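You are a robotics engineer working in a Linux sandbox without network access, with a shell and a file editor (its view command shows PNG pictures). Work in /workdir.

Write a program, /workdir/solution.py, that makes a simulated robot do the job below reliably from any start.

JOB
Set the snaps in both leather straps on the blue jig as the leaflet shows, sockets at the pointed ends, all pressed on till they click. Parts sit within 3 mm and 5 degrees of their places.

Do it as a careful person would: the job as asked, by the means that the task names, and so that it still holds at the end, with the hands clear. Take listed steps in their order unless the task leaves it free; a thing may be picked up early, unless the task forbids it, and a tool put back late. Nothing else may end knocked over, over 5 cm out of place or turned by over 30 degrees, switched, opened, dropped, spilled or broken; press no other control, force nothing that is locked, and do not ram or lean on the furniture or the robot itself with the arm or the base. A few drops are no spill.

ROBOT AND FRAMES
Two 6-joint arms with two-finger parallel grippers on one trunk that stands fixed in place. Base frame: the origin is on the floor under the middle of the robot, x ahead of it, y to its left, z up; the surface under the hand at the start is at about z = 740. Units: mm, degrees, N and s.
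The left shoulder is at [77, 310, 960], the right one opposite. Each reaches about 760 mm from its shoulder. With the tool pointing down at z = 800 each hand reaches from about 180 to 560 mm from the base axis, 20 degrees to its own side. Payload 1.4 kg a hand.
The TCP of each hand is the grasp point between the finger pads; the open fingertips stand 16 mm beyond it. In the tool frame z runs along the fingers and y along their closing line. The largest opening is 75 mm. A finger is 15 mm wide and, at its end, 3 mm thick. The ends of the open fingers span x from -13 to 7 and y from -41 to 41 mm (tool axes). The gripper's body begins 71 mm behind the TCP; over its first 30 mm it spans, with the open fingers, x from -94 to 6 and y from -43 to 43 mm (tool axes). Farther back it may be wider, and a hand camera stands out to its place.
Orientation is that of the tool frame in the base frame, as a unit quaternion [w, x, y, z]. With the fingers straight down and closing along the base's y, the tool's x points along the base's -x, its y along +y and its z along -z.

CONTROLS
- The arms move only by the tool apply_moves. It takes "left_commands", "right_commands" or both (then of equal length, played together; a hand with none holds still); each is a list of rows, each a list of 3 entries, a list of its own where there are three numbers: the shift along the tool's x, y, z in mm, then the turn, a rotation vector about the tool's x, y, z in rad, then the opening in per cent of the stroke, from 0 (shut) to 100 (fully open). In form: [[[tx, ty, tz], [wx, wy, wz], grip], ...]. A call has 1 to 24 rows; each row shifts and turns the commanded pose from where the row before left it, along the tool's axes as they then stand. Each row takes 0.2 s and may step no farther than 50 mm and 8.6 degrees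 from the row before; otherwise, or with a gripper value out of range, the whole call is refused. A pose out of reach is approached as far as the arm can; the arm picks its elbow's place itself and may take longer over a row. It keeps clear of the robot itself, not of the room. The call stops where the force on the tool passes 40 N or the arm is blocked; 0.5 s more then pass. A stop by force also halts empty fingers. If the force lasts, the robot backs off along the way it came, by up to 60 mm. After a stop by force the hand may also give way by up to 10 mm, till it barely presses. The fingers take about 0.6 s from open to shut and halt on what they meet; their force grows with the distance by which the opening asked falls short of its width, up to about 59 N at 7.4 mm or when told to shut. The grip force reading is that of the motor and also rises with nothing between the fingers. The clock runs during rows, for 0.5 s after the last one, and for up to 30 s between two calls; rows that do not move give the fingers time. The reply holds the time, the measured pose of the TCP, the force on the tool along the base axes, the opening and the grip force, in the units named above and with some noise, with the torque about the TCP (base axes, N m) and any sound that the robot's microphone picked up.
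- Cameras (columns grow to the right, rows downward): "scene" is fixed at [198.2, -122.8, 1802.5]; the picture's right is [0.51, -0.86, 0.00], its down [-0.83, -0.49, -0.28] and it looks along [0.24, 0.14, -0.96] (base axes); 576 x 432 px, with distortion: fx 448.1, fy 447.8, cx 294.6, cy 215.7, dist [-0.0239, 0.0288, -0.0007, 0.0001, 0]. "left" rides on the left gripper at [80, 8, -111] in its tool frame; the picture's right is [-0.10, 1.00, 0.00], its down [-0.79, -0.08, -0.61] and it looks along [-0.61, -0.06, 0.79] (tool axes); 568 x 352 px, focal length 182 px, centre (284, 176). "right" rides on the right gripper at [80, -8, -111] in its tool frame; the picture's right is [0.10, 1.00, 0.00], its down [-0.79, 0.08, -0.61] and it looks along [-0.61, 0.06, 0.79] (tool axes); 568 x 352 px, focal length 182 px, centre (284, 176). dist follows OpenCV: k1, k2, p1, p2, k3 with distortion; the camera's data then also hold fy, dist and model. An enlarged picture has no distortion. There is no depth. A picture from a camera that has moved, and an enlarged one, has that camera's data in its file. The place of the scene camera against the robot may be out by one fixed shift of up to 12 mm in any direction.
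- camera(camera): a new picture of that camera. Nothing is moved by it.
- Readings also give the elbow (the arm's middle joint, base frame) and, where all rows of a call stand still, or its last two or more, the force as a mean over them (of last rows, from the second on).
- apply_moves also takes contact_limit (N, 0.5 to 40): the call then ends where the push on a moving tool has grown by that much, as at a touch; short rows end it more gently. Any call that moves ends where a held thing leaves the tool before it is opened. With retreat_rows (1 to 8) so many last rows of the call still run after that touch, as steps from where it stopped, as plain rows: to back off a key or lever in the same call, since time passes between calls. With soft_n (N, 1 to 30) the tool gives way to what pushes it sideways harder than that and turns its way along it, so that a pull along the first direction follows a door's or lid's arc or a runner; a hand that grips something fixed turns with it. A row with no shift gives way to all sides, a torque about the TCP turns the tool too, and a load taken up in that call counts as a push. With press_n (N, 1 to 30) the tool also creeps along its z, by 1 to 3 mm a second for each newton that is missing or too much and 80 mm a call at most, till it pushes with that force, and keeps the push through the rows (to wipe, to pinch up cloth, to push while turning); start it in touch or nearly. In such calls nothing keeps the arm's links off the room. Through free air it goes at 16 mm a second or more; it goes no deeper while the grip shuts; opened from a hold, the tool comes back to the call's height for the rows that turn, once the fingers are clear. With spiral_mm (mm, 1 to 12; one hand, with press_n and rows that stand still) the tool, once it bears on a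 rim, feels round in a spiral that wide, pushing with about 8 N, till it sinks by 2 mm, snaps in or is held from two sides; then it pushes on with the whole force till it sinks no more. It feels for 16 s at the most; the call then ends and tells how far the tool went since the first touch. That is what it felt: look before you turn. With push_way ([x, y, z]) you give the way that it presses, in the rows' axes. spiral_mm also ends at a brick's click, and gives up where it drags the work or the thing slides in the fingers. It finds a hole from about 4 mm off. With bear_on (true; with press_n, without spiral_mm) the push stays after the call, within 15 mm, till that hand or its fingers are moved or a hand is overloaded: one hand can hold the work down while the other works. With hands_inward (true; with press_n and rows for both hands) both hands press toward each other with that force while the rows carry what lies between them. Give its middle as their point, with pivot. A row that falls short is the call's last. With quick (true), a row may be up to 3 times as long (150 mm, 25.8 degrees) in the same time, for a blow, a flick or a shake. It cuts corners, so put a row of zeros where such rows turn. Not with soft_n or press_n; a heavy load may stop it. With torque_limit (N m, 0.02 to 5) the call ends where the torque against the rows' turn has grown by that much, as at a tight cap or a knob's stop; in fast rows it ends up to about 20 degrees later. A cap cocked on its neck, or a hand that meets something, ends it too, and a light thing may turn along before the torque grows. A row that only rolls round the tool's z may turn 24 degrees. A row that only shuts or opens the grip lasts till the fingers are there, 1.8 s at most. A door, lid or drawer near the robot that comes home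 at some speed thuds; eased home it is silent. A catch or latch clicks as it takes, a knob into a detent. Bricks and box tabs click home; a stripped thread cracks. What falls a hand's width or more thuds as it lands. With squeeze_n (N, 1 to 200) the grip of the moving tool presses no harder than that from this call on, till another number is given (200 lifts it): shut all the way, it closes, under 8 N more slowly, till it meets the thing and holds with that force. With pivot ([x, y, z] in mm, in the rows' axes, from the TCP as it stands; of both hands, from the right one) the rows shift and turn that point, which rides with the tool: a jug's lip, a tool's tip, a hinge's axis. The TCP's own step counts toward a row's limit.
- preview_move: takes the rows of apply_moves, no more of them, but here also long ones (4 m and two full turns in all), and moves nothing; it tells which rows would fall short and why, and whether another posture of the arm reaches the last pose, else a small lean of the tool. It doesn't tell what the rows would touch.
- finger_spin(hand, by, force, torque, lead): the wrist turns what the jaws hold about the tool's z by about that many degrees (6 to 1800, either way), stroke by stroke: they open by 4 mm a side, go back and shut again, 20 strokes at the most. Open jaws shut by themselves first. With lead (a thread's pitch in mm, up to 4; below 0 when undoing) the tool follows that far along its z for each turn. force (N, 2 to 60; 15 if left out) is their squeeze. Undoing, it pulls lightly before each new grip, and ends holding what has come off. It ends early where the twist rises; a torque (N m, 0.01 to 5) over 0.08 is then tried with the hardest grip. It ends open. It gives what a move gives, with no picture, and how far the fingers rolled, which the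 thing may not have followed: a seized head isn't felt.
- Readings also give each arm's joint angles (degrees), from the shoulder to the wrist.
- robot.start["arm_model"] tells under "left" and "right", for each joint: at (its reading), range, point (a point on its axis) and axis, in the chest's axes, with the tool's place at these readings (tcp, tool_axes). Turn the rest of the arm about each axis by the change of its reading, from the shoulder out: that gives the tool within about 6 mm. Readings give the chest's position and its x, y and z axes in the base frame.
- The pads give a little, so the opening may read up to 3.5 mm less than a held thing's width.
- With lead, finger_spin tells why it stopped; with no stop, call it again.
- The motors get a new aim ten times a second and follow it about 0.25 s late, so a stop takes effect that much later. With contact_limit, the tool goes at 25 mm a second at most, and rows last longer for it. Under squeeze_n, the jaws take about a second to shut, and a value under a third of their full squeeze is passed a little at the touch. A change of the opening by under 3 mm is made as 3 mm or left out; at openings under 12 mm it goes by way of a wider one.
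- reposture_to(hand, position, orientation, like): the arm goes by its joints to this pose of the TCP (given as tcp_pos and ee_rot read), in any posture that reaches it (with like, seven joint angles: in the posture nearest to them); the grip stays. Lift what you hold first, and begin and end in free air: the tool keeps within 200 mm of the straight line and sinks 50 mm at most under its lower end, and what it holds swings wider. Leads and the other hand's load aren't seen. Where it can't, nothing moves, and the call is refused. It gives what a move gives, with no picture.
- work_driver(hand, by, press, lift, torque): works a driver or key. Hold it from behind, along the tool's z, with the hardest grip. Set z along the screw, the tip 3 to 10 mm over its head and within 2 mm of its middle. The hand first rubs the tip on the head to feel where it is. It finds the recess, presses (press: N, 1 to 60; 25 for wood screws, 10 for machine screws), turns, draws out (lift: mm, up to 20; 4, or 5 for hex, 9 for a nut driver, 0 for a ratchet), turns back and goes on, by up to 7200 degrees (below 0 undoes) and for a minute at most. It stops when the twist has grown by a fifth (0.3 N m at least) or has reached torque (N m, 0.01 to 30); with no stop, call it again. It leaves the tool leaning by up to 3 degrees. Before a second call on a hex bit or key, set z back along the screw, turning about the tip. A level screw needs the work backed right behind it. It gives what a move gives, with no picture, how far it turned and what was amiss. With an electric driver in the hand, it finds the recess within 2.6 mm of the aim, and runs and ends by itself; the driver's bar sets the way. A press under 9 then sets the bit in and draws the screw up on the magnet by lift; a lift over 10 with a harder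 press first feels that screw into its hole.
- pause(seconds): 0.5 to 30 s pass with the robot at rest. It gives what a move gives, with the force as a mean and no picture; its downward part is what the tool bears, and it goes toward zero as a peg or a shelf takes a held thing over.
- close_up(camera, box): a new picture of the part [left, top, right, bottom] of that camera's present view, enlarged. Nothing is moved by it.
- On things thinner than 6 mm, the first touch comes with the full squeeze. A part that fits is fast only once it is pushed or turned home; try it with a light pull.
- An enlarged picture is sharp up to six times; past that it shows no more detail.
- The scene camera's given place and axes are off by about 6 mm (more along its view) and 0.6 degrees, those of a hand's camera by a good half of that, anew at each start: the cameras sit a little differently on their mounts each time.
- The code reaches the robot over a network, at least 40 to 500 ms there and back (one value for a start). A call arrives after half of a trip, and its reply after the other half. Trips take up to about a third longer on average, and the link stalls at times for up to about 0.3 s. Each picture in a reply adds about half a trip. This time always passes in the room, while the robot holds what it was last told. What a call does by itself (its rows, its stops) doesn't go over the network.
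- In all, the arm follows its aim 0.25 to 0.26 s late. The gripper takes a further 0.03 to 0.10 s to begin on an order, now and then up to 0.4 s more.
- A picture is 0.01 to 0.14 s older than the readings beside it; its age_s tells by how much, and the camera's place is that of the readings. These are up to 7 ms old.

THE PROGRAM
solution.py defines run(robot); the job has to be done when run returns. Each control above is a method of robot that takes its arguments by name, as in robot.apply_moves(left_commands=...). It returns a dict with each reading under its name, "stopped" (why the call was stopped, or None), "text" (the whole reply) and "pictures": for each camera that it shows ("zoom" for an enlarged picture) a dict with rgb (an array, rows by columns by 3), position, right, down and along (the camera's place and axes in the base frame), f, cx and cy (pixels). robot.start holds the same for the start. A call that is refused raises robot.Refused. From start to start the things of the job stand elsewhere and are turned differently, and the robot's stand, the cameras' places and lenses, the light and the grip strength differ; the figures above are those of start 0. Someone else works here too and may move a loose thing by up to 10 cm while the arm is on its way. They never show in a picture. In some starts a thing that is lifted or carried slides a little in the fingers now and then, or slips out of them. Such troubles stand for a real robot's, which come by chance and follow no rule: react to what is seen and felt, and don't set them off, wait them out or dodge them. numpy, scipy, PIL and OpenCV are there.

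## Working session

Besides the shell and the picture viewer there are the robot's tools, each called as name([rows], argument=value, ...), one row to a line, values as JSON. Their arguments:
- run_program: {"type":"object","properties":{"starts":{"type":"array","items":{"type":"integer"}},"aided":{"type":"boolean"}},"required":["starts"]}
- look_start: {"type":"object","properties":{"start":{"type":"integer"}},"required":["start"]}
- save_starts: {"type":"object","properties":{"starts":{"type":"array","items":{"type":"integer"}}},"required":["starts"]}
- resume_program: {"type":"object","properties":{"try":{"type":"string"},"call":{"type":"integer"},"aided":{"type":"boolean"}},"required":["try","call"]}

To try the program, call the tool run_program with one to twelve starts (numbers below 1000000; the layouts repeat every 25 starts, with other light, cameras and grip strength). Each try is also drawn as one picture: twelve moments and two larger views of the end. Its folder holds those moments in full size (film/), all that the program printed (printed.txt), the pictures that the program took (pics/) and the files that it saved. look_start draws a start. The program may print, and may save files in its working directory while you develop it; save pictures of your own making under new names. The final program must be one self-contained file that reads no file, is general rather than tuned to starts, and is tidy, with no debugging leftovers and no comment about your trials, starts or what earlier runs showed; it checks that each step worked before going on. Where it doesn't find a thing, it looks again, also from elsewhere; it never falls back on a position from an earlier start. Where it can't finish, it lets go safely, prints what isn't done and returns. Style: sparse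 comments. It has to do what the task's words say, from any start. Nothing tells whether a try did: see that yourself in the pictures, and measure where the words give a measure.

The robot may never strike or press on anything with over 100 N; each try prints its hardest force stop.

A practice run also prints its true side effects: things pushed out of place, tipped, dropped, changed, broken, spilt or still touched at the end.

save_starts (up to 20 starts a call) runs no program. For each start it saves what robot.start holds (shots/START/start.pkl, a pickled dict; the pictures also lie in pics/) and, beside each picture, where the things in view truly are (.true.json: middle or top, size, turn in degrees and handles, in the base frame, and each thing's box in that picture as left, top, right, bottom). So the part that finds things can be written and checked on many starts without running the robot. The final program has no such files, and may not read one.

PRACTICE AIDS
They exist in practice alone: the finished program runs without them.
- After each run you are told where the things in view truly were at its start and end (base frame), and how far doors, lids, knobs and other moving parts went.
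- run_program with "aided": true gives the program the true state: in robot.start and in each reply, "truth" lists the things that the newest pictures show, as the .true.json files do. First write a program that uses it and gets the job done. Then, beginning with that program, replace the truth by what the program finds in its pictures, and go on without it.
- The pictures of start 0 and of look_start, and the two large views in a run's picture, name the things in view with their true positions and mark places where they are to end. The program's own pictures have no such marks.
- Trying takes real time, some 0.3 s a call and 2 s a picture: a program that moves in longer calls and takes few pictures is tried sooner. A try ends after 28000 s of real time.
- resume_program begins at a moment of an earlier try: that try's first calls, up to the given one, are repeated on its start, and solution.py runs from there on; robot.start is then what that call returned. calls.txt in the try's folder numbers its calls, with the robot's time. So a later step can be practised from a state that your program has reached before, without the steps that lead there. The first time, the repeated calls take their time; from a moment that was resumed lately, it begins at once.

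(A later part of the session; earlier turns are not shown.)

```bash
cd /workdir; for s in 12 19 1 5 11 13; do echo "== $s"; grep -E "SETBACK|>>|across|landing| table " runs/032_start$s/log.txt | grep -v "heard: snap'\]" | cut -c1-170 | head -16; done; sed -n '/==== 9/,$p' runs/032_start11/log.txt | cut -c1-130 | grep -A36 -m1 "edge at"
```

```text
== 12
[322] on table [1.89 2.99 2.97]
[383] on table [7.95 0.72 1.  ]
[433] landing [ 370. -100.  740.] 0 12 0 1.6998982561586522
[438]  on table [ 1.77 -0.78  2.39]
[457]  table 1.7034688901865138 739.9202397342931
[672] SETBACK the brass stud has turned in the fingers
[672] landing [ 370. -150.  740.] 0 48 0 51.261422050024954
[678]  on table [ 0.92  0.64 -1.85]
[696]  table 0.8732052705557862 742.2813101124524
== 19
[216]   >> apply_moves ['stopped in row 8 (right hand): the held thing left the tool; the commanded pose is now the measured one']
[217] SETBACK the nickel cap has slipped out
[373] on table [3.99 6.82 2.76]
[430] on table [2.58 0.3  3.55]
[732] SETBACK the nickel socket has turned in the fingers
[732] landing [390. -75. 740.] 0 12 0.554630219747196 1.8894708899742312
[737]  on table [-0.15 -0.72  2.14]
[758]  table 0.37488906488022167 741.80412461579
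== 1
[410] on table [1.11 3.36 0.19]
[469] on table [3.94 2.05 2.4 ]
[482] SETBACK the black strap is not where it was
[665] SETBACK the brass stud has turned in the fingers
[665] landing [ 410. -100.  740.] 0 36 0 1.2799217030187666
[670]  on table [ 0.4   0.47 -0.69]
[688]  table 0.6730772469470594 739.9842459432708
[714] SETBACK the brass stud has turned in the fingers
[714] landing [ 410. -100.  740.] 0 48 0 14.459961766049384
[719]  on table [-2.56 -3.02 -5.94]
[738]  table 0.7749128940207584 740.6831485749045
== 5
[355] on table [ 0.96  0.69 -1.37]
[404] on table [ 3.1  -0.39  2.51]
== 11
[42] SETBACK the brass cap does not sit in the fingers
[50] across left [np.float64(11.589336859399538), 0, 1] 37.67646772513547
[64] landing [250. 150. 740.] 45 -36 3.872297363132816 2.1468577289609816
[69]  on table [-4.69 -1.15  6.47]
[88]  table 1.398211373341951 744.7819214077288
[407] on table [3.82 0.1  1.15]
[465] on table [-0.97 -3.24 -3.18]
[472]   >> apply_moves ["left hand out of reach, approached as far as the arm can: row 11 (row 11: the arm would meet the robot's body; short by 4.0 mm and 0.0 degrees)"]
[473]   >> apply_moves ["left hand out of reach, approached as far as the arm can: row 1 (row 1: the arm would meet the robot's body; short by 6.0 mm and 0.0 degrees)"]
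[474]   >> apply_moves ["left hand out of reach, approached as far as the arm can: row 1 (row 1: the arm would meet the robot's body; short by 6.0 mm and 1.0 degrees)"]
[475]   >> apply_moves ["left hand out of reach, approached as far as the arm can: row 1 (row 1: the arm would meet the robot's body; short by 7.0 mm and 1.0 degrees)"]
[476]   >> apply_moves ["left hand out of reach, approached as far as the arm can: row 1 (row 1: the arm would meet the robot's body; short by 7.0 mm and 1.0 degrees)"]
[477]   >> apply_moves ["left hand out of reach, approached as far as the arm can: row 1 (row 1: the arm would meet the robot's body; short by 7.0 mm and 1.0 degrees)"]
[478]   >> apply_moves ["left hand out of reach, approached as far as the arm can: row 1 (row 1: the arm would meet the robot's body; short by 7.0 mm and 1.0 degrees)"]
[479]   >> apply_moves ["left hand out of reach, approached as far as the arm can: row 1 (row 1: the arm would meet the robot's body; short by 7.0 mm and 1.0 degrees)"]
[480]   >> apply_moves ["left hand out of reach, approached as far as the arm can: row 1 (row 1: the arm would meet the robot's body; short by 7.0 mm and 1.0 degrees)"]
== 13
[357] on table [ 1.85 -2.    0.43]
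[411] on table [0.68 2.08 2.05]
[419] SETBACK the left hand does not get to its place
```

```bash
cd /workdir && wc -l src/*.py && cat src/a_geometry.py src/e_arm.py
```

```text
  187 src/a_geometry.py
  236 src/b_vision.py
  165 src/c_things.py
   87 src/d_belief.py
  228 src/e_arm.py
  236 src/f_scene.py
  136 src/g_job.py
  300 src/h_parts.py
  229 src/i_straps.py
   18 src/j_run.py
 1822 total
"""Sets the snaps in two leather straps on the blue jig, guided by the hand cameras."""
import re
from collections import namedtuple
from functools import cached_property
from itertools import islice, product

import cv2
import numpy as np
from numpy.linalg import norm
from scipy.linalg import block_diag
from scipy.optimize import least_squares
from scipy.spatial.transform import Rotation

UP = np.array([0., 0., 1.])


class Trouble(Exception):
    """The job cannot go on."""


class Setback(Trouble):
    """A step has not worked and may be tried again."""


# ---------------------------------------------------------------- geometry

def vec(*v):
    return np.array(v, float)


def unit(v):
    return np.asarray(v, float) / (norm(v, axis=-1, keepdims=True) + 1e-12)


def spin(w):
    return cv2.Rodrigues(np.asarray(w, float))[0]


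def unspin(R):
    return Rotation.from_matrix(R).as_rotvec()


def about(axis, deg):
    c, s = np.cos(np.radians(deg)), np.sin(np.radians(deg))
    i, j = (axis + 1) % 3, (axis + 2) % 3
    R = np.eye(3)
    R[i, i], R[i, j], R[j, i], R[j, j] = c, -s, s, c
    return R


def wrap(deg):
    return (deg + 180) % 360 - 180


def bearing(v):
    return np.degrees(np.arctan2(v[1], v[0]))


def heading(deg):
    return about(2, deg)[:, 0]


def tipped(R):
    return np.degrees(np.arccos(np.clip(R[2, 2], -1, 1)))


def ranked(plans):
    return [plan for _, plan in sorted(plans, key=lambda plan: -plan[0])]


def cross_matrix(v):
    return np.array([[0, -v[2], v[1]], [v[2], 0, -v[0]], [-v[1], v[0], 0]])


def carried(lever):
    """Turns a twist about one point into the twist about a point that lies lever away."""
    return np.block([[np.eye(3), -cross_matrix(lever)], [np.zeros((3, 3)), np.eye(3)]])


def attitude(toward, lean, cant=0.):
    """Fingers down, leaning toward a bearing; cant tips their closing line."""
    return about(2, toward) @ about(0, cant) @ about(1, -lean) @ np.diag([-1., 1., -1.])


class Pose:
    def __init__(self, p=(0, 0, 0), R=np.eye(3)):
        self.p, self.R = np.array(p, float), R

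    def __call__(self, X):
        return np.asarray(X, float) @ self.R.T + self.p

    def __mul__(self, other):
        return Pose(self(other.p), self.R @ other.R)

    def __add__(self, shift):
        return Pose(self.p + shift, self.R)

    @property
    def inv(self):
        return Pose(-self.p @ self.R, self.R.T)

    @property
    def yaw(self):
        return bearing(self.R[:, 0])

    def nudged(self, twist):
        return Pose(self.p + twist[:3], spin(twist[3:]) @ self.R)

    def turned(self, axis, deg, pivot):
        turn = spin(axis * np.radians(deg))
        return Pose(pivot + turn @ (self.p - pivot), turn @ self.R)

    def twist_to(self, other):
        return np.r_[other.p - self.p, unspin(other.R @ self.R.T)]


def flat(p, yaw):
    return Pose(p, about(2, yaw))


class Linkage:
    """One arm's kinematics. Joints: yaw, shoulder, elbow, pitch, swing, roll, in degrees."""
    SKEW = 13.8
    MOTORS = [0, 1, 3, 4, 5, 6]
    # The front upper edge (x, z) of the robot's body, and balls on the hand that the robot keeps clear of it.
    BODY = vec(143, 857)
    BALLS = vec([0, 0, 16, 40], [0, 0, -30, 52], [-44, 45, -80, 48], [-44, -45, -80, 48], [-94, 0, -75, 60], [100, 0, -115, 18], [-44, 0, -166, 46])

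    def __init__(self, model, chest):
        point, axis = np.array(model['point']) + chest, np.array(model['axis'])
        self.base = vec(*point[0][:2], point[1][2])
        self.offset = norm((point[1] - point[0])[:2])
        wrist = point[5] + axis[5] * ((point[6] - point[5]) @ axis[5])
        self.upper, self.fore = norm(point[3] - point[1]), norm(point[4] - point[3])
        self.link = norm(wrist - point[4])
        self.wrist = np.array(model['tool_axes']) @ (wrist - model['tcp'] - chest)
        q = self.joints(Pose(model['tcp'] + chest, np.transpose(model['tool_axes'])))
        self.signs = np.sign([a @ b for a, (_, b) in zip(axis[self.MOTORS], self.chain(q)[1])])
        self.zero = q - self.signs * np.array(model['at'])[self.MOTORS]

    def angles(self, readings):
        return self.zero + self.signs * np.array(readings)[self.MOTORS]

    def chain(self, q):
        R, p, joints = about(2, q[0]), self.base, [(self.base, UP)]
        p = p + R[:, 0] * self.offset
        for angle, length in zip(q[1:4], (self.upper, self.fore, self.link)):
            joints.append((p, R[:, 1]))
            R = R @ about(1, angle)
            p = p + R[:, 2] * length
        joints.append((p, -R[:, 0]))
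        R = R @ about(0, -q[4])
        joints.append((p, R[:, 2]))
        R = R @ about(2, q[5])
        return Pose(p - R @ self.wrist, R), joints

    def pose(self, q):
        return self.chain(q)[0]

    def jacobian(self, q):
        tool, joints = self.chain(q)
        return np.array([np.r_[cross_matrix(a) @ (tool.p - p), a] for p, a in joints]).T

    def solve(self, tool):
        """The joints for a pose, and how much farther the arm could stretch."""
        w = tool(self.wrist) - self.base
        out = unit([w[0], w[1], 0])
        side, z = vec(-out[1], out[0], 0), tool.R[:, 2]
        d = unit(z - side * (z @ side))
        k = w - d * self.link - out * self.offset
        r, h = k @ out, k[2]
        span = np.hypot(r, h)
        bend = np.arccos(np.clip((span ** 2 - self.upper ** 2 - self.fore ** 2) / (2 * self.upper * self.fore), -1, 1))
        shoulder = np.arctan2(r, h) - np.arctan2(self.fore * np.sin(bend), self.upper + self.fore * np.cos(bend))
        pitch = np.arctan2(d @ out, d[2]) % (2 * np.pi) - shoulder - bend
        x = cross_matrix(side) @ d
        roll = np.arctan2(tool.R[:, 0] @ cross_matrix(z) @ x, tool.R[:, 0] @ x)
        return np.degrees([np.arctan2(w[1], w[0]), shoulder, bend, pitch, np.arcsin(z @ side), roll]), self.upper + self.fore - 2.5 - span

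    def joints(self, tool):
        return self.solve(tool)[0]

    def room(self, tool):
        """Least distance from a limit, in mm or in degrees; negative when out of reach."""
        q, stretch = self.solve(tool)
        gap = norm(np.maximum(tool(self.BALLS[:, :3])[:, ::2] - self.BODY, 0), axis=1) - self.BALLS[:, 3]
        return min(stretch, gap.min() - 8, 155 - q[2], 85 - abs(q[3] - self.SKEW), 85 - abs(q[4]), 116 - abs(q[5]))


# ---------------------------------------------------------------- one arm

def camera_pose(shot):
    return Pose(shot['position'], Rotation.from_matrix(np.c_[shot['right'], shot['down'], shot['along']]).as_matrix())


class Arm:
    """Keeps three poses apart: aim (commanded), read (from the motors) and pose (where the tool truly is)."""
    STIFFNESS = vec(80, 80, 80, 10, 10, 10) * 1000
    FRICTION = vec(.3, 1., .55, .45, .45, .4)
    SCATTER = vec(.09, .18, .24, .18, .13, .12)
    STROKE = 75.

    def __init__(self, robot, hand, belief):
        self.robot, self.hand, self.belief = robot, hand, belief
        self.side = 1 if hand == 'left' else -1
        self.linkage = Linkage(robot.start['arm_model'][hand], vec(*robot.start['chest position']))
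        self.clicks, self.blocked = 0, False
        self.note(robot.start)
        self.aim, self.grip, self.load = self.read, self.STROKE, None
        shot = robot.start['pictures'][hand]
        self.mount = self.read_mount = self.read.inv * camera_pose(shot)
        self.friction = self.FRICTION
        self.view = vec(*shot['rgb'].shape[1::-1]), vec(shot['cx'], shot['cy']), shot['f']
        belief.add_arm(self)

    def note(self, reply):
        w, x, y, z = reply[self.hand + '_ee_rot']
        self.read = Pose(reply[self.hand + '_tcp_pos'], Rotation.from_quat([x, y, z, w]).as_matrix())
        self.opening, self.angles = reply[self.hand + '_gripper_width'], self.linkage.angles(reply[self.hand + '_joint angles'])
        self.listen(reply)

    def listen(self, reply):
        self.clicks += bool(re.search('heard:.*(snap|click)', reply['text']))

    @property
    def pose(self):
        return self.belief.true_tool(self, self.read)

    @property
    def joints(self):
        return self.linkage.joints(self.read)

    @property
    def corners(self):
        return [self.pose(body) for body in gripper(self.opening)]

    def joints_for(self, pose):
        return self.linkage.joints(self.belief.reading_for(self, pose))

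    def room(self, pose):
        return self.linkage.room(self.belief.reading_for(self, pose))

    def outward(self, X):
        return bearing(X - self.linkage.base)

    def distance(self, X):
        return norm((X - self.linkage.base)[:2])

    def drawn_in(self, aim, margin=1.):
        """The pose, brought toward the shoulder as far as it takes to reach it."""
        for _ in range(200):
            if self.linkage.solve(aim)[1] > margin:
                break
            aim = aim + unit(vec(*(self.linkage.base - aim.p)[:2], 0))
        return aim

    def send(self, aims, **options):
        """Runs through these commanded poses; False if the arm stopped on the way."""
        rows, at = [], self.aim
        for aim in aims:
            way = at.twist_to(aim)
            count = int(max(norm(way[:3]) / 49, np.degrees(norm(way[3:])) / 8.5)) + 1
            for _ in range(count):
                rows.append([*(way.reshape(2, 3) / count @ at.R).tolist(), self.grip / self.STROKE * 100])
                at = at.nudged(way / count)
        for i in range(0, len(rows), 24):
            reply = self.robot.apply_moves(**{self.hand + '_commands': rows[i:i + 24]}, **options)
            self.note(reply)
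            stopped = reply['stopped'] or 'out of reach' in reply['text']
            if stopped:
                break
        self.aim, self.blocked = self.read if stopped else at, bool(reply['stopped'])
        if self.load and 'left the tool' in str(stopped):
            self.send([self.aim] * 3)
        if self.load and not self.clicks and self.opening < 1.2:
            lost, self.load = self.load, None
            lost.lose()
            raise Setback(f'the {lost.name} has slipped out')
        return not stopped

    def hold(self, thing, pose):
        self.belief.forget(thing)
        thing.put(pose, self)
        self.load, self.clicks = thing, 0

    def set_grip(self, opening, **options):
        self.grip = float(np.clip(opening, 0, self.STROKE))
        self.send([self.aim], **options)

    def route(self, start, goal):
        a, b = self.linkage.joints(start), self.linkage.joints(goal)
        count = int(max(abs(b - a).max() / 6, norm(goal.p - start.p) / 35)) + 1
        poses = [self.linkage.pose(a + (b - a) * k / count) for k in range(1, count)]
        floor = min(start.p[2], goal.p[2])
        return [self.drawn_in(p + max(floor - p.p[2], 0) * UP) for p in poses] + [goal]

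    def travel(self, goal):
        """Goes through free air, by its joints."""
        goal = self.drawn_in(self.belief.reading_for(self, goal))
        for _ in range(3):
            if self.send(self.route(self.aim, goal)):
                return
        raise Trouble(f'the {self.hand} arm does not get through')

    def nudge(self, turn, free=True, pace=.7):
        """Turns the joints: the command leads each past its friction, then falls back so that it rests."""
        start, turn = self.angles, turn * (abs(turn) > .04)
        lead, count = np.sign(turn) * self.friction, min(int(abs(turn[:3]).max() / pace) + 2, 12)
        steps = [start + lead * min(k / 2, 1) + turn * min(k / count, 1) for k in range(1, count + 3)]
        steps += [start + turn + lead * share for share in (.5, 0, 0)]
        if self.send([self.drawn_in(self.linkage.pose(q), -1.5) for q in steps]) and free:
            miss = np.clip(self.angles - self.linkage.joints(self.aim), -2 * self.SCATTER, 2 * self.SCATTER)
            self.aim = self.linkage.pose(self.angles - miss / 2)
            self.friction = np.clip(self.friction - .15 * miss * np.sign(turn), .5 * self.FRICTION, 1.6 * self.FRICTION)

    def shift(self, way, **options):
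        self.nudge(self.linkage.joints(self.drawn_in(self.read + way)) - self.joints, **options)

    def rise(self, height):
        """Goes up until the TCP is this high."""
        if height > self.pose.p[2] + 4:
            self.shift((height - self.pose.p[2]) * UP, pace=1.5)

    def leverage(self, q, point):
        """Twist of a point in the tool's frame for a degree of each joint."""
        return np.radians(carried(self.linkage.pose(q).R @ point) @ self.linkage.jacobian(q))

    @property
    def tip(self):
        return self.load.local.p if self.load else vec(0, 0, 16)

    def settle(self, goal, mm, deg=2.5, slack=0., ease=1., tries=20):
        """Works the soft joints onto a pose, moving no more of them than needed; slack is allowed along the shoulder's arc.

        Tells how many nudges it took.
        """
        target, axes = self.joints_for(goal), (goal * self.load.local).R if self.load else np.eye(3)
        effect = block_diag(axes.T, axes.T) @ self.leverage(target, self.tip)
        arc = effect[:, 1] / effect[2, 1]
        effect = np.linalg.solve(np.linalg.cholesky(spread(mm, deg) + slack ** 2 * np.outer(arc, arc)), effect)
        noise = (norm(effect, axis=0) * self.SCATTER) ** 2
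        for done in range(tries):
            miss = effect @ (target - self.joints)
            if norm(miss) < (1 + done / 15 if done else ease):
                return done
            plans = []
            for chosen in product((0, 1), repeat=6):
                turn = np.linalg.pinv(effect * chosen) @ miss
                left = norm(miss - effect @ turn)
                plans.append(((left > .75, left ** 2 + .15 * noise @ chosen), turn))
            self.nudge(min(plans, key=lambda plan: plan[0])[1])
            if self.blocked:
                raise Setback(f'the {self.hand} hand is blocked')
        return tries

    def over(self, goal, height):
        """The pose from which the shoulder alone lets the tool down onto the goal."""
        q = self.joints_for(goal)
        back = q + np.eye(6)[1] * height / self.leverage(q, self.tip)[2, 1]
        return self.belief.true_tool(self, self.linkage.pose(back))

    def dip(self, depth):
        """Sinks by the shoulder alone, which adds no scatter to the side; it bears lightly on what it meets."""
        self.nudge(-np.eye(6)[1] * depth / self.leverage(self.joints, self.tip)[2, 1], free=False, pace=.4)

    def push(self, rest, forces):
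        """Winds up the joints from these angles so that the tip pushes with one force after another."""
        levers = np.degrees(self.leverage(rest, self.tip)[:3])
        self.send([self.linkage.pose(rest + np.degrees(force @ levers / self.STIFFNESS)) for force in forces])

    def rock(self, sink, force=5.):
        """Bears down with a push that circles, so that what sticks on a chamfer slides down it."""
        circling = [force * (.5 * min(k / 3, 1) * heading(45 * k) - UP) for k in range(18)]
        self.push(self.linkage.joints(self.read + -sink * UP), [*circling, -force * UP, *[-2 * UP] * 3])

    def relax(self):
        for _ in range(2):
            self.send([self.aim.nudged(self.aim.twist_to(self.read) / 2), self.read])

    def picture(self, zoom=1., at=None):
        if zoom == 1:
            reply = self.robot.camera(camera=self.hand)
        else:
            (size, centre, f), d = self.view, (self.pose * self.mount).inv(at)
            middle = np.clip(centre + f * d[:2] / max(d[2], 5), size / zoom / 2, size - size / zoom / 2)
            box = np.r_[middle - size / zoom / 2, middle + size / zoom / 2]
            reply = self.robot.close_up(camera=self.hand, box=box.round(1).tolist())
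        self.listen(reply)
        shot = reply['pictures'][self.hand if zoom == 1 else 'zoom']
        self.read = camera_pose(shot) * self.read_mount.inv
        self.angles = self.joints
        return Picture(shot, self.pose * self.mount, self.corners)

    def calibrate(self):
        """Finds where the camera sits against the fingers, from their tips at two openings over bare table."""
        marks = []
        for opening in (self.STROKE, 35):
            self.set_grip(opening)
            picture = self.picture(4., self.pose([5, 0, 14]))
            picture.pose = self.mount
            for side in (-1, 1):
                tip = vec(5.3, side * (self.opening / 2 + 1.73), 15.5)
                marks.append((picture, tip, dark_tip(picture, tip)))

        def misfit(twist):
            for picture, _, _ in marks:
                picture.pose = self.mount.nudged(twist)
            gaps = [(picture.pixel(tip) - uv) / .3 for picture, tip, uv in marks]
            return np.r_[np.ravel(gaps), twist / [3, 3, 3, .006, .006, .006]]

        fit = least_squares(misfit, np.zeros(6), x_scale=[1, 1, 1, .005, .005, .005])
        if abs(fit.fun).max() < 4:
            self.mount = self.mount.nudged(fit.x)
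            return True
        return False
```

```bash
cd /workdir && cat src/g_job.py src/j_run.py
```

```text
# ---------------------------------------------------------------- getting about

CARRY = TABLE + 75
# Places to look from: back from a thing, above it, and the hand's turn.
VANTAGES = (20, 130, 0), (30, 210, 0), (0, 170, 55), (0, 170, -55), (110, 240, 0)


class Worker:
    def __init__(self, robot):
        self.scene = Scene(robot)
        self.arms, self.active, self.searches = self.scene.arms, None, 0

    def park(self, arm):
        arm.rise(CARRY + 20)
        arm.travel(Pose((250, 380 * arm.side, 880), attitude(20 * arm.side, 0)))

    def take_up(self, arm):
        """Lets this arm work, with the other one out of its way."""
        if self.active not in (None, arm):
            self.park(self.active)
        self.active = arm

    def nearest(self, X):
        return min(self.arms, key=lambda arm: arm.distance(X))

    def handy(self, X):
        return self.active if self.active.distance(X) < 450 else self.nearest(X)

    def fly(self, arm, goal):
        self.take_up(arm)
        arm.rise(CARRY)
        arm.travel(goal + max(CARRY - goal.p[2], 0) * UP)

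    def overlook(self, arm, X, back=60., height=130., turn=0.):
        """Brings the hand to where its camera sees a point clear of the fingers."""
        toward = arm.outward(X)
        lean = 5 if turn else np.clip((arm.distance(X) - 440) / 6, 10, 35)
        self.fly(arm, Pose(X - heading(toward) * back + height * UP, attitude(toward + turn, lean)))

    def locate(self, arm, thing):
        """Looks for a landmark from one place after another."""
        for vantage in VANTAGES:
            self.overlook(arm, thing.pose.p, *vantage)
            picture = self.scene.look(arm, thing, 'seek')
            if picture:
                return picture
        if thing in self.scene.loose:
            self.scene.belief.forget(thing)
            thing.lose()
            raise Setback(f'the {thing.name} is not where it was')
        raise Trouble(f'the {thing.name} is not found')

    def hover(self, arm, thing, goal):
        """Brings the hand to a pose that depends on a landmark, and makes sure that this is still where it was."""
        care = 'seek'
        for _ in range(4):
            self.fly(arm, goal())
            picture = self.scene.look(arm, thing, care)
            if picture and norm((goal().p - arm.pose.p)[:2]) < 30:
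                return picture
            if not picture:
                self.locate(arm, thing)
            if arm.room(goal()) < -25:
                break
            care = 'track'
        raise Setback(f'the {arm.hand} hand does not get to its place')

    def check(self, arm, thing):
        picture = self.scene.look(arm, thing)
        if not picture:
            raise Setback(f'the {thing.name} is not where it was')
        if arm.load and isinstance(arm.load.shape, Slab):
            self.scene.fit_held(arm, picture)

    def close_in(self, arm, thing, goal, mm, closer=None, **options):
        """Settles on a pose that depends on a landmark, and on what a closer look adds, till a new look agrees."""
        arm.settle(goal(), np.maximum(mm, 1.8) if closer else mm, **options)
        for looks in range(7):
            if thing:
                self.check(arm, thing)
            if closer:
                closer()
            if not arm.settle(goal(), mm, ease=1.3 + .3 * looks, **options):
                return
        raise Setback(f'the {arm.hand} hand does not come to rest')

    def survey(self):
        scene = self.scene
        for arm in self.arms:
            self.park(arm)
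        for arm in self.arms:
            for x, y, z, lean in ((250, 340, 900, -10), (250, 340, 845, 0), (230, 260, 870, 8), (260, 200, 830, -8), (240, 300, 930, -14)):
                arm.travel(Pose((x, y * arm.side, z), attitude(10 * arm.side, lean)))
                if arm.calibrate():
                    break
            else:
                raise Trouble(f'the {arm.hand} fingertips are not seen')
        for x, y, toward, lean in ((330, 230, -12, 28), (330, 350, 15, 25), (380, 90, -25, 22)):
            for arm in self.arms:
                self.take_up(arm)
                arm.grip = 20
                arm.travel(Pose((x, y * arm.side, 990), attitude(toward * arm.side, lean)))
                picture = scene.look(arm)
                scene.jig = scene.jig or next(scene.discover(arm, picture, JIG, vec(480, 0, TABLE + JIG.height), 400), None)
                scene.boards += scene.discover(arm, picture, BOARD, vec(480, 0, TABLE + BOARD.height), 520)
            if scene.jig and len(scene.boards) >= 2:
                break
        else:
            raise Trouble('the jig and the two boards with the parts are not all found')
        stocks = []
        for board in sorted(scene.boards, key=lambda board: board.pose.p[1]):
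            arm = self.nearest(board.pose.p)
            self.locate(arm, board)
            stocks.append(scene.stock(arm, board))
        for metal, (_, parts) in zip(('nickel', 'brass'), sorted(stocks, key=lambda stock: stock[0])):
            scene.parts += [Thing(part.shape, part.pose, part.base, metal) for part in parts]
        self.find_straps()

    def find_straps(self):
        scene, level = self.scene, TABLE + RAILS + LEATHER
        for y in (0, -110, 110, -220, 220):
            around = vec(660, y, level)
            arm = self.nearest(around)
            self.overlook(arm, around, 90, 170)
            picture = scene.look(arm)
            for metal, shape in STRAPS.items():
                if metal not in scene.straps and (metal == 'brass' or 'brass' in scene.straps):
                    near = (around, 220) if metal == 'brass' else (scene.straps['brass'].pose([0, 64, 0]), 30)
                    for strap in islice(scene.discover(arm, picture, shape, *near, least=.45), 1):
                        scene.straps[metal] = strap
            if len(scene.straps) == 2:
                scene.rack = scene.straps['brass'].pose
                return
        raise Trouble('the straps are not found')


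# ---------------------------------------------------------------- the job

class Job(Layer):
    def steps(self):
        """What the leaflet shows, in its order."""
        caps = [(metal, CAP, (x, y, -POCKET_DEPTH)) for metal, y in ROWS.items() for x in HOLES]
        straps = [(metal, STRAPS[metal], (0, y, STRAP_TOP)) for metal, y in ROWS.items()]
        tops = [(metal, SOCKET if x < 0 else STUD, (x, y, STRAP_TOP)) for metal, y in ROWS.items() for x in HOLES]
        return caps + straps + tops

    def do(self, metal, shape, seat):
        scene, seat = self.scene, vec(*seat)
        if shape is STRAPS[metal]:
            return self.set_strap(scene.straps[metal], Pose(seat))
        spare = [part for part in scene.parts if part.metal == metal and part.shape is shape and part.base is not scene.jig]
        self.set_part(min(spare, key=lambda part: norm(part.pose.p - scene.jig.pose(seat))), seat)
```

```bash
cd /workdir && cat src/i_straps.py
```

```text
# ---------------------------------------------------------------- the straps

PINCH_OPENING, EDGE_OPENING, TIGHT_OPENING = 24., 52., 41.
# A way to hold a strap: the tool's pose in the strap's frame, and how the strap is tipped when it is set down.
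Hold = namedtuple('Hold', 'arm tool opening tilt')


def pinch(along, flip, lean, cant):
    """In a strap's frame, on its rails: the open hand with one finger under the near edge and one above."""
    R = attitude(flip, lean, cant * np.cos(np.radians(flip)))
    up = R[:, 1] * np.sign(R[2, 1])
    lowest = min((R @ [x, 0, 16])[2] for x in (-5, 7)) - up[2] * (PINCH_OPENING / 2 + 3)
    p = vec(along - (R @ [0, 0, 10])[0], 0, 3 - RAILS - LEATHER - lowest)
    p[1] = ((vec(along, -16, -LEATHER) - p) @ up + PINCH_OPENING / 2 - 2) / up[1]
    return Pose(p, R)


def edge_grip(along, flip, lean):
    """In a strap's frame, on the table: the fingertips on either side of it."""
    R = attitude(flip, lean)
    return Pose(vec(along, 0, -LEATHER) - R @ [6 * np.sign(lean), 0, 16], R)


class Layer(Setter):
    def pinches(self, strap):
        obstacles, points, plans = self.scene.obstacles(strap), skin(PINCH_OPENING), []
        for along, flip, lean, cant in product((-95, -40, -20, 0, 20, 35, 88), (0, 180), range(-20, 31, 10), (45, 50, 55)):
            tool = pinch(along, flip, lean, cant)
            for arm in self.arms:
                room = arm.linkage.room(strap.pose * tool)
                if room > 5:
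                    merit = min(room / 3, obstacles.clearance((strap.pose * tool)(points)), 7) - abs(along) / 100 - abs(lean) / 50
                    plans.append((merit, Hold(arm, tool, PINCH_OPENING, cant - 90)))
        return ranked(plans)

    def edge_holds(self, place, tilts=(0, -4, 4, -8, 8)):
        """Holds by the edges in which a hand reaches a place, best first."""
        plans = []
        for along, flip, lean, tilt in product((-64, -20, 0, 15, 64), (0, 180), range(-20, 36, 5), tilts):
            tool = edge_grip(along, flip, lean)
            for arm in self.arms:
                pose = place * Pose(15 * UP, about(0, tilt)) * tool
                room, stretch = arm.linkage.room(pose), arm.linkage.solve(pose)[1]
                if room > 5:
                    cost = abs(along + 10 * np.cos(np.radians(flip))) / 30 + abs(lean - 8) / 12 + abs(tilt) / 4
                    plans.append((min(room, 15) / 3 + min(stretch, 50) / 9 - cost, Hold(arm, tool, EDGE_OPENING, tilt)))
        return ranked(plans)

    def possible(self, hold, place, obstacles, room=12, gap=15):
        tool = place * hold.tool
        return min(hold.arm.linkage.room(tool + lift * UP) for lift in (0, 50)) > room and obstacles.clearance(tool(skin(hold.opening))) > gap

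    def stopover(self, strap, firsts, seconds):
        """One of the first holds and a free place on the table to which it brings the strap for one of the second."""
        obstacles, body = self.scene.obstacles(strap), vec(*product(np.linspace(-125, 108, 16), (-16, 16), [0]))
        places = [flat((x, y, TABLE + LEATHER), yaw) for x, y, yaw in product(range(240, 481, 20), range(-280, 281, 35), range(0, 360, 15))]
        places = [place for place in places if place(body)[:, 0].min() > 215 and obstacles.clearance(place(body)) > 28]
        for first, second in product(firsts[:40:4], seconds[:24:4]):
            holds = first._replace(tool=first.tool + RAILS * UP * (first.opening == PINCH_OPENING)), second
            for place in ranked((min(hold.arm.linkage.room(place * hold.tool + 25 * UP) for hold in holds), place) for place in places)[:30]:
                if all(self.possible(hold, place, obstacles) for hold in holds):
                    return first, place
        raise Trouble(f'there is no way to bring the {strap.name} to the jig')

    def plan(self, strap, seat):
        """How to take a strap from where it lies, and where to set it down for another hold if that one does not serve."""
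        scene = self.scene
        obstacles, layings = scene.obstacles(strap), self.edge_holds(scene.jig.pose * seat)
        if norm(strap.pose.p - scene.rack([0, 32, 0])) < 110 and strap.pose(STRAP_ENDS)[:, 2].min() > TABLE + RAILS:
            return self.stopover(strap, self.pinches(strap), layings)

        def usable(holds):
            opened = (hold._replace(opening=opening) for opening in (EDGE_OPENING, TIGHT_OPENING) for hold in holds)
            return (hold for hold in opened if self.possible(hold, strap.pose + 4 * UP, obstacles, 6, 1))

        for hold in usable(layings):
            return hold, None
        return self.stopover(strap, list(usable(self.edge_holds(strap.pose, [0]))), layings)

    def find_strap(self, strap):
        scene, last = self.scene, strap.pose.p
        for shift, vantage in [*product([0], VANTAGES), *product(120 * vec(*map(heading, range(0, 360, 90))), VANTAGES[1:2])]:
            ground = scene.floor(last + shift)
            arm = self.handy(ground)
            self.overlook(arm, ground, *vantage)
            if scene.retrieve(arm, scene.look(arm), strap):
                return
        raise Trouble(f'the {strap.name} is lost')

    def take_from_rails(self, strap, hold):
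        arm = hold.arm
        arm.grip = PINCH_OPENING
        back = vec(0, -np.cos(np.radians(hold.tilt)), -np.sin(np.radians(hold.tilt)))
        goal = lambda standoff=0: strap.pose * (hold.tool + back * standoff)
        self.hover(arm, strap, lambda: goal(40) + 35 * UP)
        for standoff in (32, 16):
            self.close_in(arm, strap, lambda: goal(standoff), 2, deg=2)
        self.close_in(arm, strap, goal, 1.5, deg=2)
        print('pinch at', arm.pose.p - goal().p, np.degrees(goal().twist_to(arm.pose)[3:]))
        arm.grip = 0
        arm.send([arm.aim + k * (8 * UP - 2 * strap.pose.R[:, 1]) for k in (.3, .6, 1, 1.3, 1.6)], squeeze_n=200)
        arm.set_grip(0)
        print('pinched', arm.opening)
        if not 1.2 < arm.opening < 6:
            arm.set_grip(PINCH_OPENING)
            arm.shift(strap.pose.R @ back * 30)
            raise Setback(f'the {strap.name} is not between the fingers')
        edge = hold.tool.p + back * ((vec(0, -16, -LEATHER / 2) - hold.tool.p) @ back)
        arm.hold(strap, arm.pose * hold.tool.inv * Pose((0, *edge[1:]), about(0, hold.tilt)) * Pose((0, 16, LEATHER / 2)))
        arm.rise(arm.pose.p[2] + 30)

    def take_by_edges(self, strap, hold):
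        scene, arm = self.scene, hold.arm
        arm.grip = hold.opening
        goal = lambda: strap.pose * hold.tool
        self.hover(arm, strap, lambda: goal() + 70 * UP)
        self.close_in(arm, strap, lambda: goal() + 25 * UP, 3, deg=1.5)
        self.close_in(arm, strap, lambda: arm.over(goal(), 6), 1.5, deg=.8, slack=2)
        arm.dip(10)
        self.check(arm, strap)
        print('edge at', strap.pose.inv(arm.pose.p) - hold.tool.p, np.degrees(goal().twist_to(arm.pose)[3:]))
        arm.set_grip(0, squeeze_n=200)
        if abs(arm.opening - 30.5) > 3:
            arm.set_grip(hold.opening)
            raise Setback(f'the {strap.name} is not between the fingers')
        scene.look(arm, strap)
        arm.hold(strap, strap.pose)
        before = strap.local
        arm.shift(14 * UP, pace=.4)
        arm.rise(arm.pose.p[2] + 30)
        seen = scene.fit_held(arm, arm.picture())
        print('edge grip', arm.opening, seen, (before.inv * strap.local).p, np.degrees(unspin((before.inv * strap.local).R)))

    def put_on_table(self, hold, place):
        arm, strap = hold.arm, hold.arm.load
        pinched, far = hold.opening == PINCH_OPENING, Pose((0, 16, -LEATHER))
        goal = place * far * Pose(R=about(0, hold.tilt)) * far.inv * strap.local.inv
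        arm.rise(CARRY + 15)
        self.hover(arm, None, lambda: goal + 55 * UP)
        arm.settle(arm.over(goal, 12), 4, deg=(4, 1.5, 3))
        arm.dip(20)
        print('on table', arm.pose.p - goal.p)
        arm.load = None
        strap.put(place)
        strap.lose()
        arm.set_grip(16 if pinched else hold.opening)
        away = -place.R[:, 1] * pinched
        arm.send([arm.aim + (away * d + h * UP) for d, h in ((8, 6), (16, 11), (24, 16), (32, 22), (40, 32), (45, 60))])

    def slide(self, arm):
        """How far along the jig the posts in a strap are seen from their expected places; its ends may be out of view."""
        scene, jig = self.scene, self.scene.jig
        for strap in (strap for strap in scene.straps.values() if strap.base is jig):
            foot = min((strap.pose([x, 0, 0]) for x in HOLES), key=lambda foot: norm(foot - arm.pose([45, 0, 16])))
            post = Thing(POST, Pose(foot))
            (score, pose), = scene.match(scene.close_up(arm, foot), post, [post.pose], 4)
            print(' slide', score, (pose.p - foot) @ jig.pose.R)
            if score > .2:
                return (pose.p - foot) @ jig.pose.R[:, 0]
        return 0.

    def lay(self, hold, seat):
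        scene, jig, arm, strap = self.scene, self.scene.jig, hold.arm, hold.arm.load
        target = Thing(strap.shape, jig.pose * seat, jig)
        goal = lambda height: target.pose * Pose((POST_HEIGHT + LEATHER + height) * UP, about(0, hold.tilt)) * strap.local.inv
        heights = lambda: target.pose.inv(strap.pose(STRAP_ENDS))[:, 2]
        closer = lambda: target.put(jig.pose * (seat + (self.slide(arm), 0, 0)), jig)
        scene.fit_held(arm, self.hover(arm, jig, lambda: goal(45)))
        self.close_in(arm, jig, lambda: goal(18), 2.5, deg=(2, 1, 1))
        for stray in STRAYS:
            lead = about(2, arm.outward(arm.pose.p)) @ (1.3 * stray - (.6, 0, 0))
            self.close_in(arm, jig, lambda: arm.over(goal(0) + lead, 6), .65, closer, deg=(2, .7, .4), slack=2)
            print(' strap over', target.pose.inv(strap.pose(STRAP_ENDS)).ravel())
            arm.dip(heights().mean() - 4)
            print(' strap dipped', target.pose.inv(strap.pose(STRAP_ENDS)).ravel())
            arm.rock(heights().mean())
            self.check(arm, jig)
            print(' STRAP down', target.pose.inv(strap.pose(STRAP_ENDS)).ravel())
            if heights().max() < 7.5:
                break
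            arm.shift((16 - heights().min()) * UP)
        else:
            raise Setback(f'the {strap.name} misses its posts')
        arm.load = None
        strap.put(jig.pose * seat, jig)
        arm.set_grip(40)
        arm.shift(25 * UP)
        if not self.lies_on(arm, strap):
            strap.lose()
            raise Setback(f'the {strap.name} does not lie on its posts')

    def lies_on(self, arm, strap):
        """Whether the strap is seen where it is taken to lie on the jig."""
        for vantage in (None, *VANTAGES[:4]):
            if vantage:
                self.overlook(arm, strap.pose.p, *vantage)
            picture = self.scene.look(arm, self.scene.jig)
            if picture:
                fit = fit_edges(picture, strap.shape.edges, strap.pose, spread((3, 3, .3), (.1, .1, 1)))
                print('LIES', fit.share, fit.bulk, ((strap.pose.inv * fit.pose)(STRAP_ENDS) - STRAP_ENDS).ravel())
                if fit.bulk > .6 and norm(fit.pose(STRAP_ENDS) - strap.pose(STRAP_ENDS), axis=1).max() < 3:
                    return True
        return False

    def set_strap(self, strap, seat):
        scene, reason, failures = self.scene, f'the {strap.name} does not get to the jig', 0
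        for _ in range(14):
            try:
                if strap.astray:
                    self.find_strap(strap)
                    if norm((scene.jig.pose * seat).inv(strap.pose(STRAP_ENDS)) - STRAP_ENDS, axis=1).max() < 3:
                        scene.belief.forget(strap)
                        return strap.put(scene.jig.pose * seat, scene.jig)
                if strap.base is None:
                    hold, place = self.plan(strap, seat)
                    print('plan', hold.arm.hand, hold.opening, hold.tilt, hold.tool.p, place and (place.p, place.yaw))
                    (self.take_from_rails if hold.opening == PINCH_OPENING else self.take_by_edges)(strap, hold)
                    failures = 0
                elif failures > 1 and not place:
                    hold, place = self.stopover(strap, [hold._replace(tilt=0)], self.edge_holds(scene.jig.pose * seat))
                if not place:
                    return self.lay(hold, seat)
                self.put_on_table(hold, place)
            except Setback as setback:
                print('SETBACK', setback)
                reason, failures = setback, failures + 1
        raise Trouble(reason)
```

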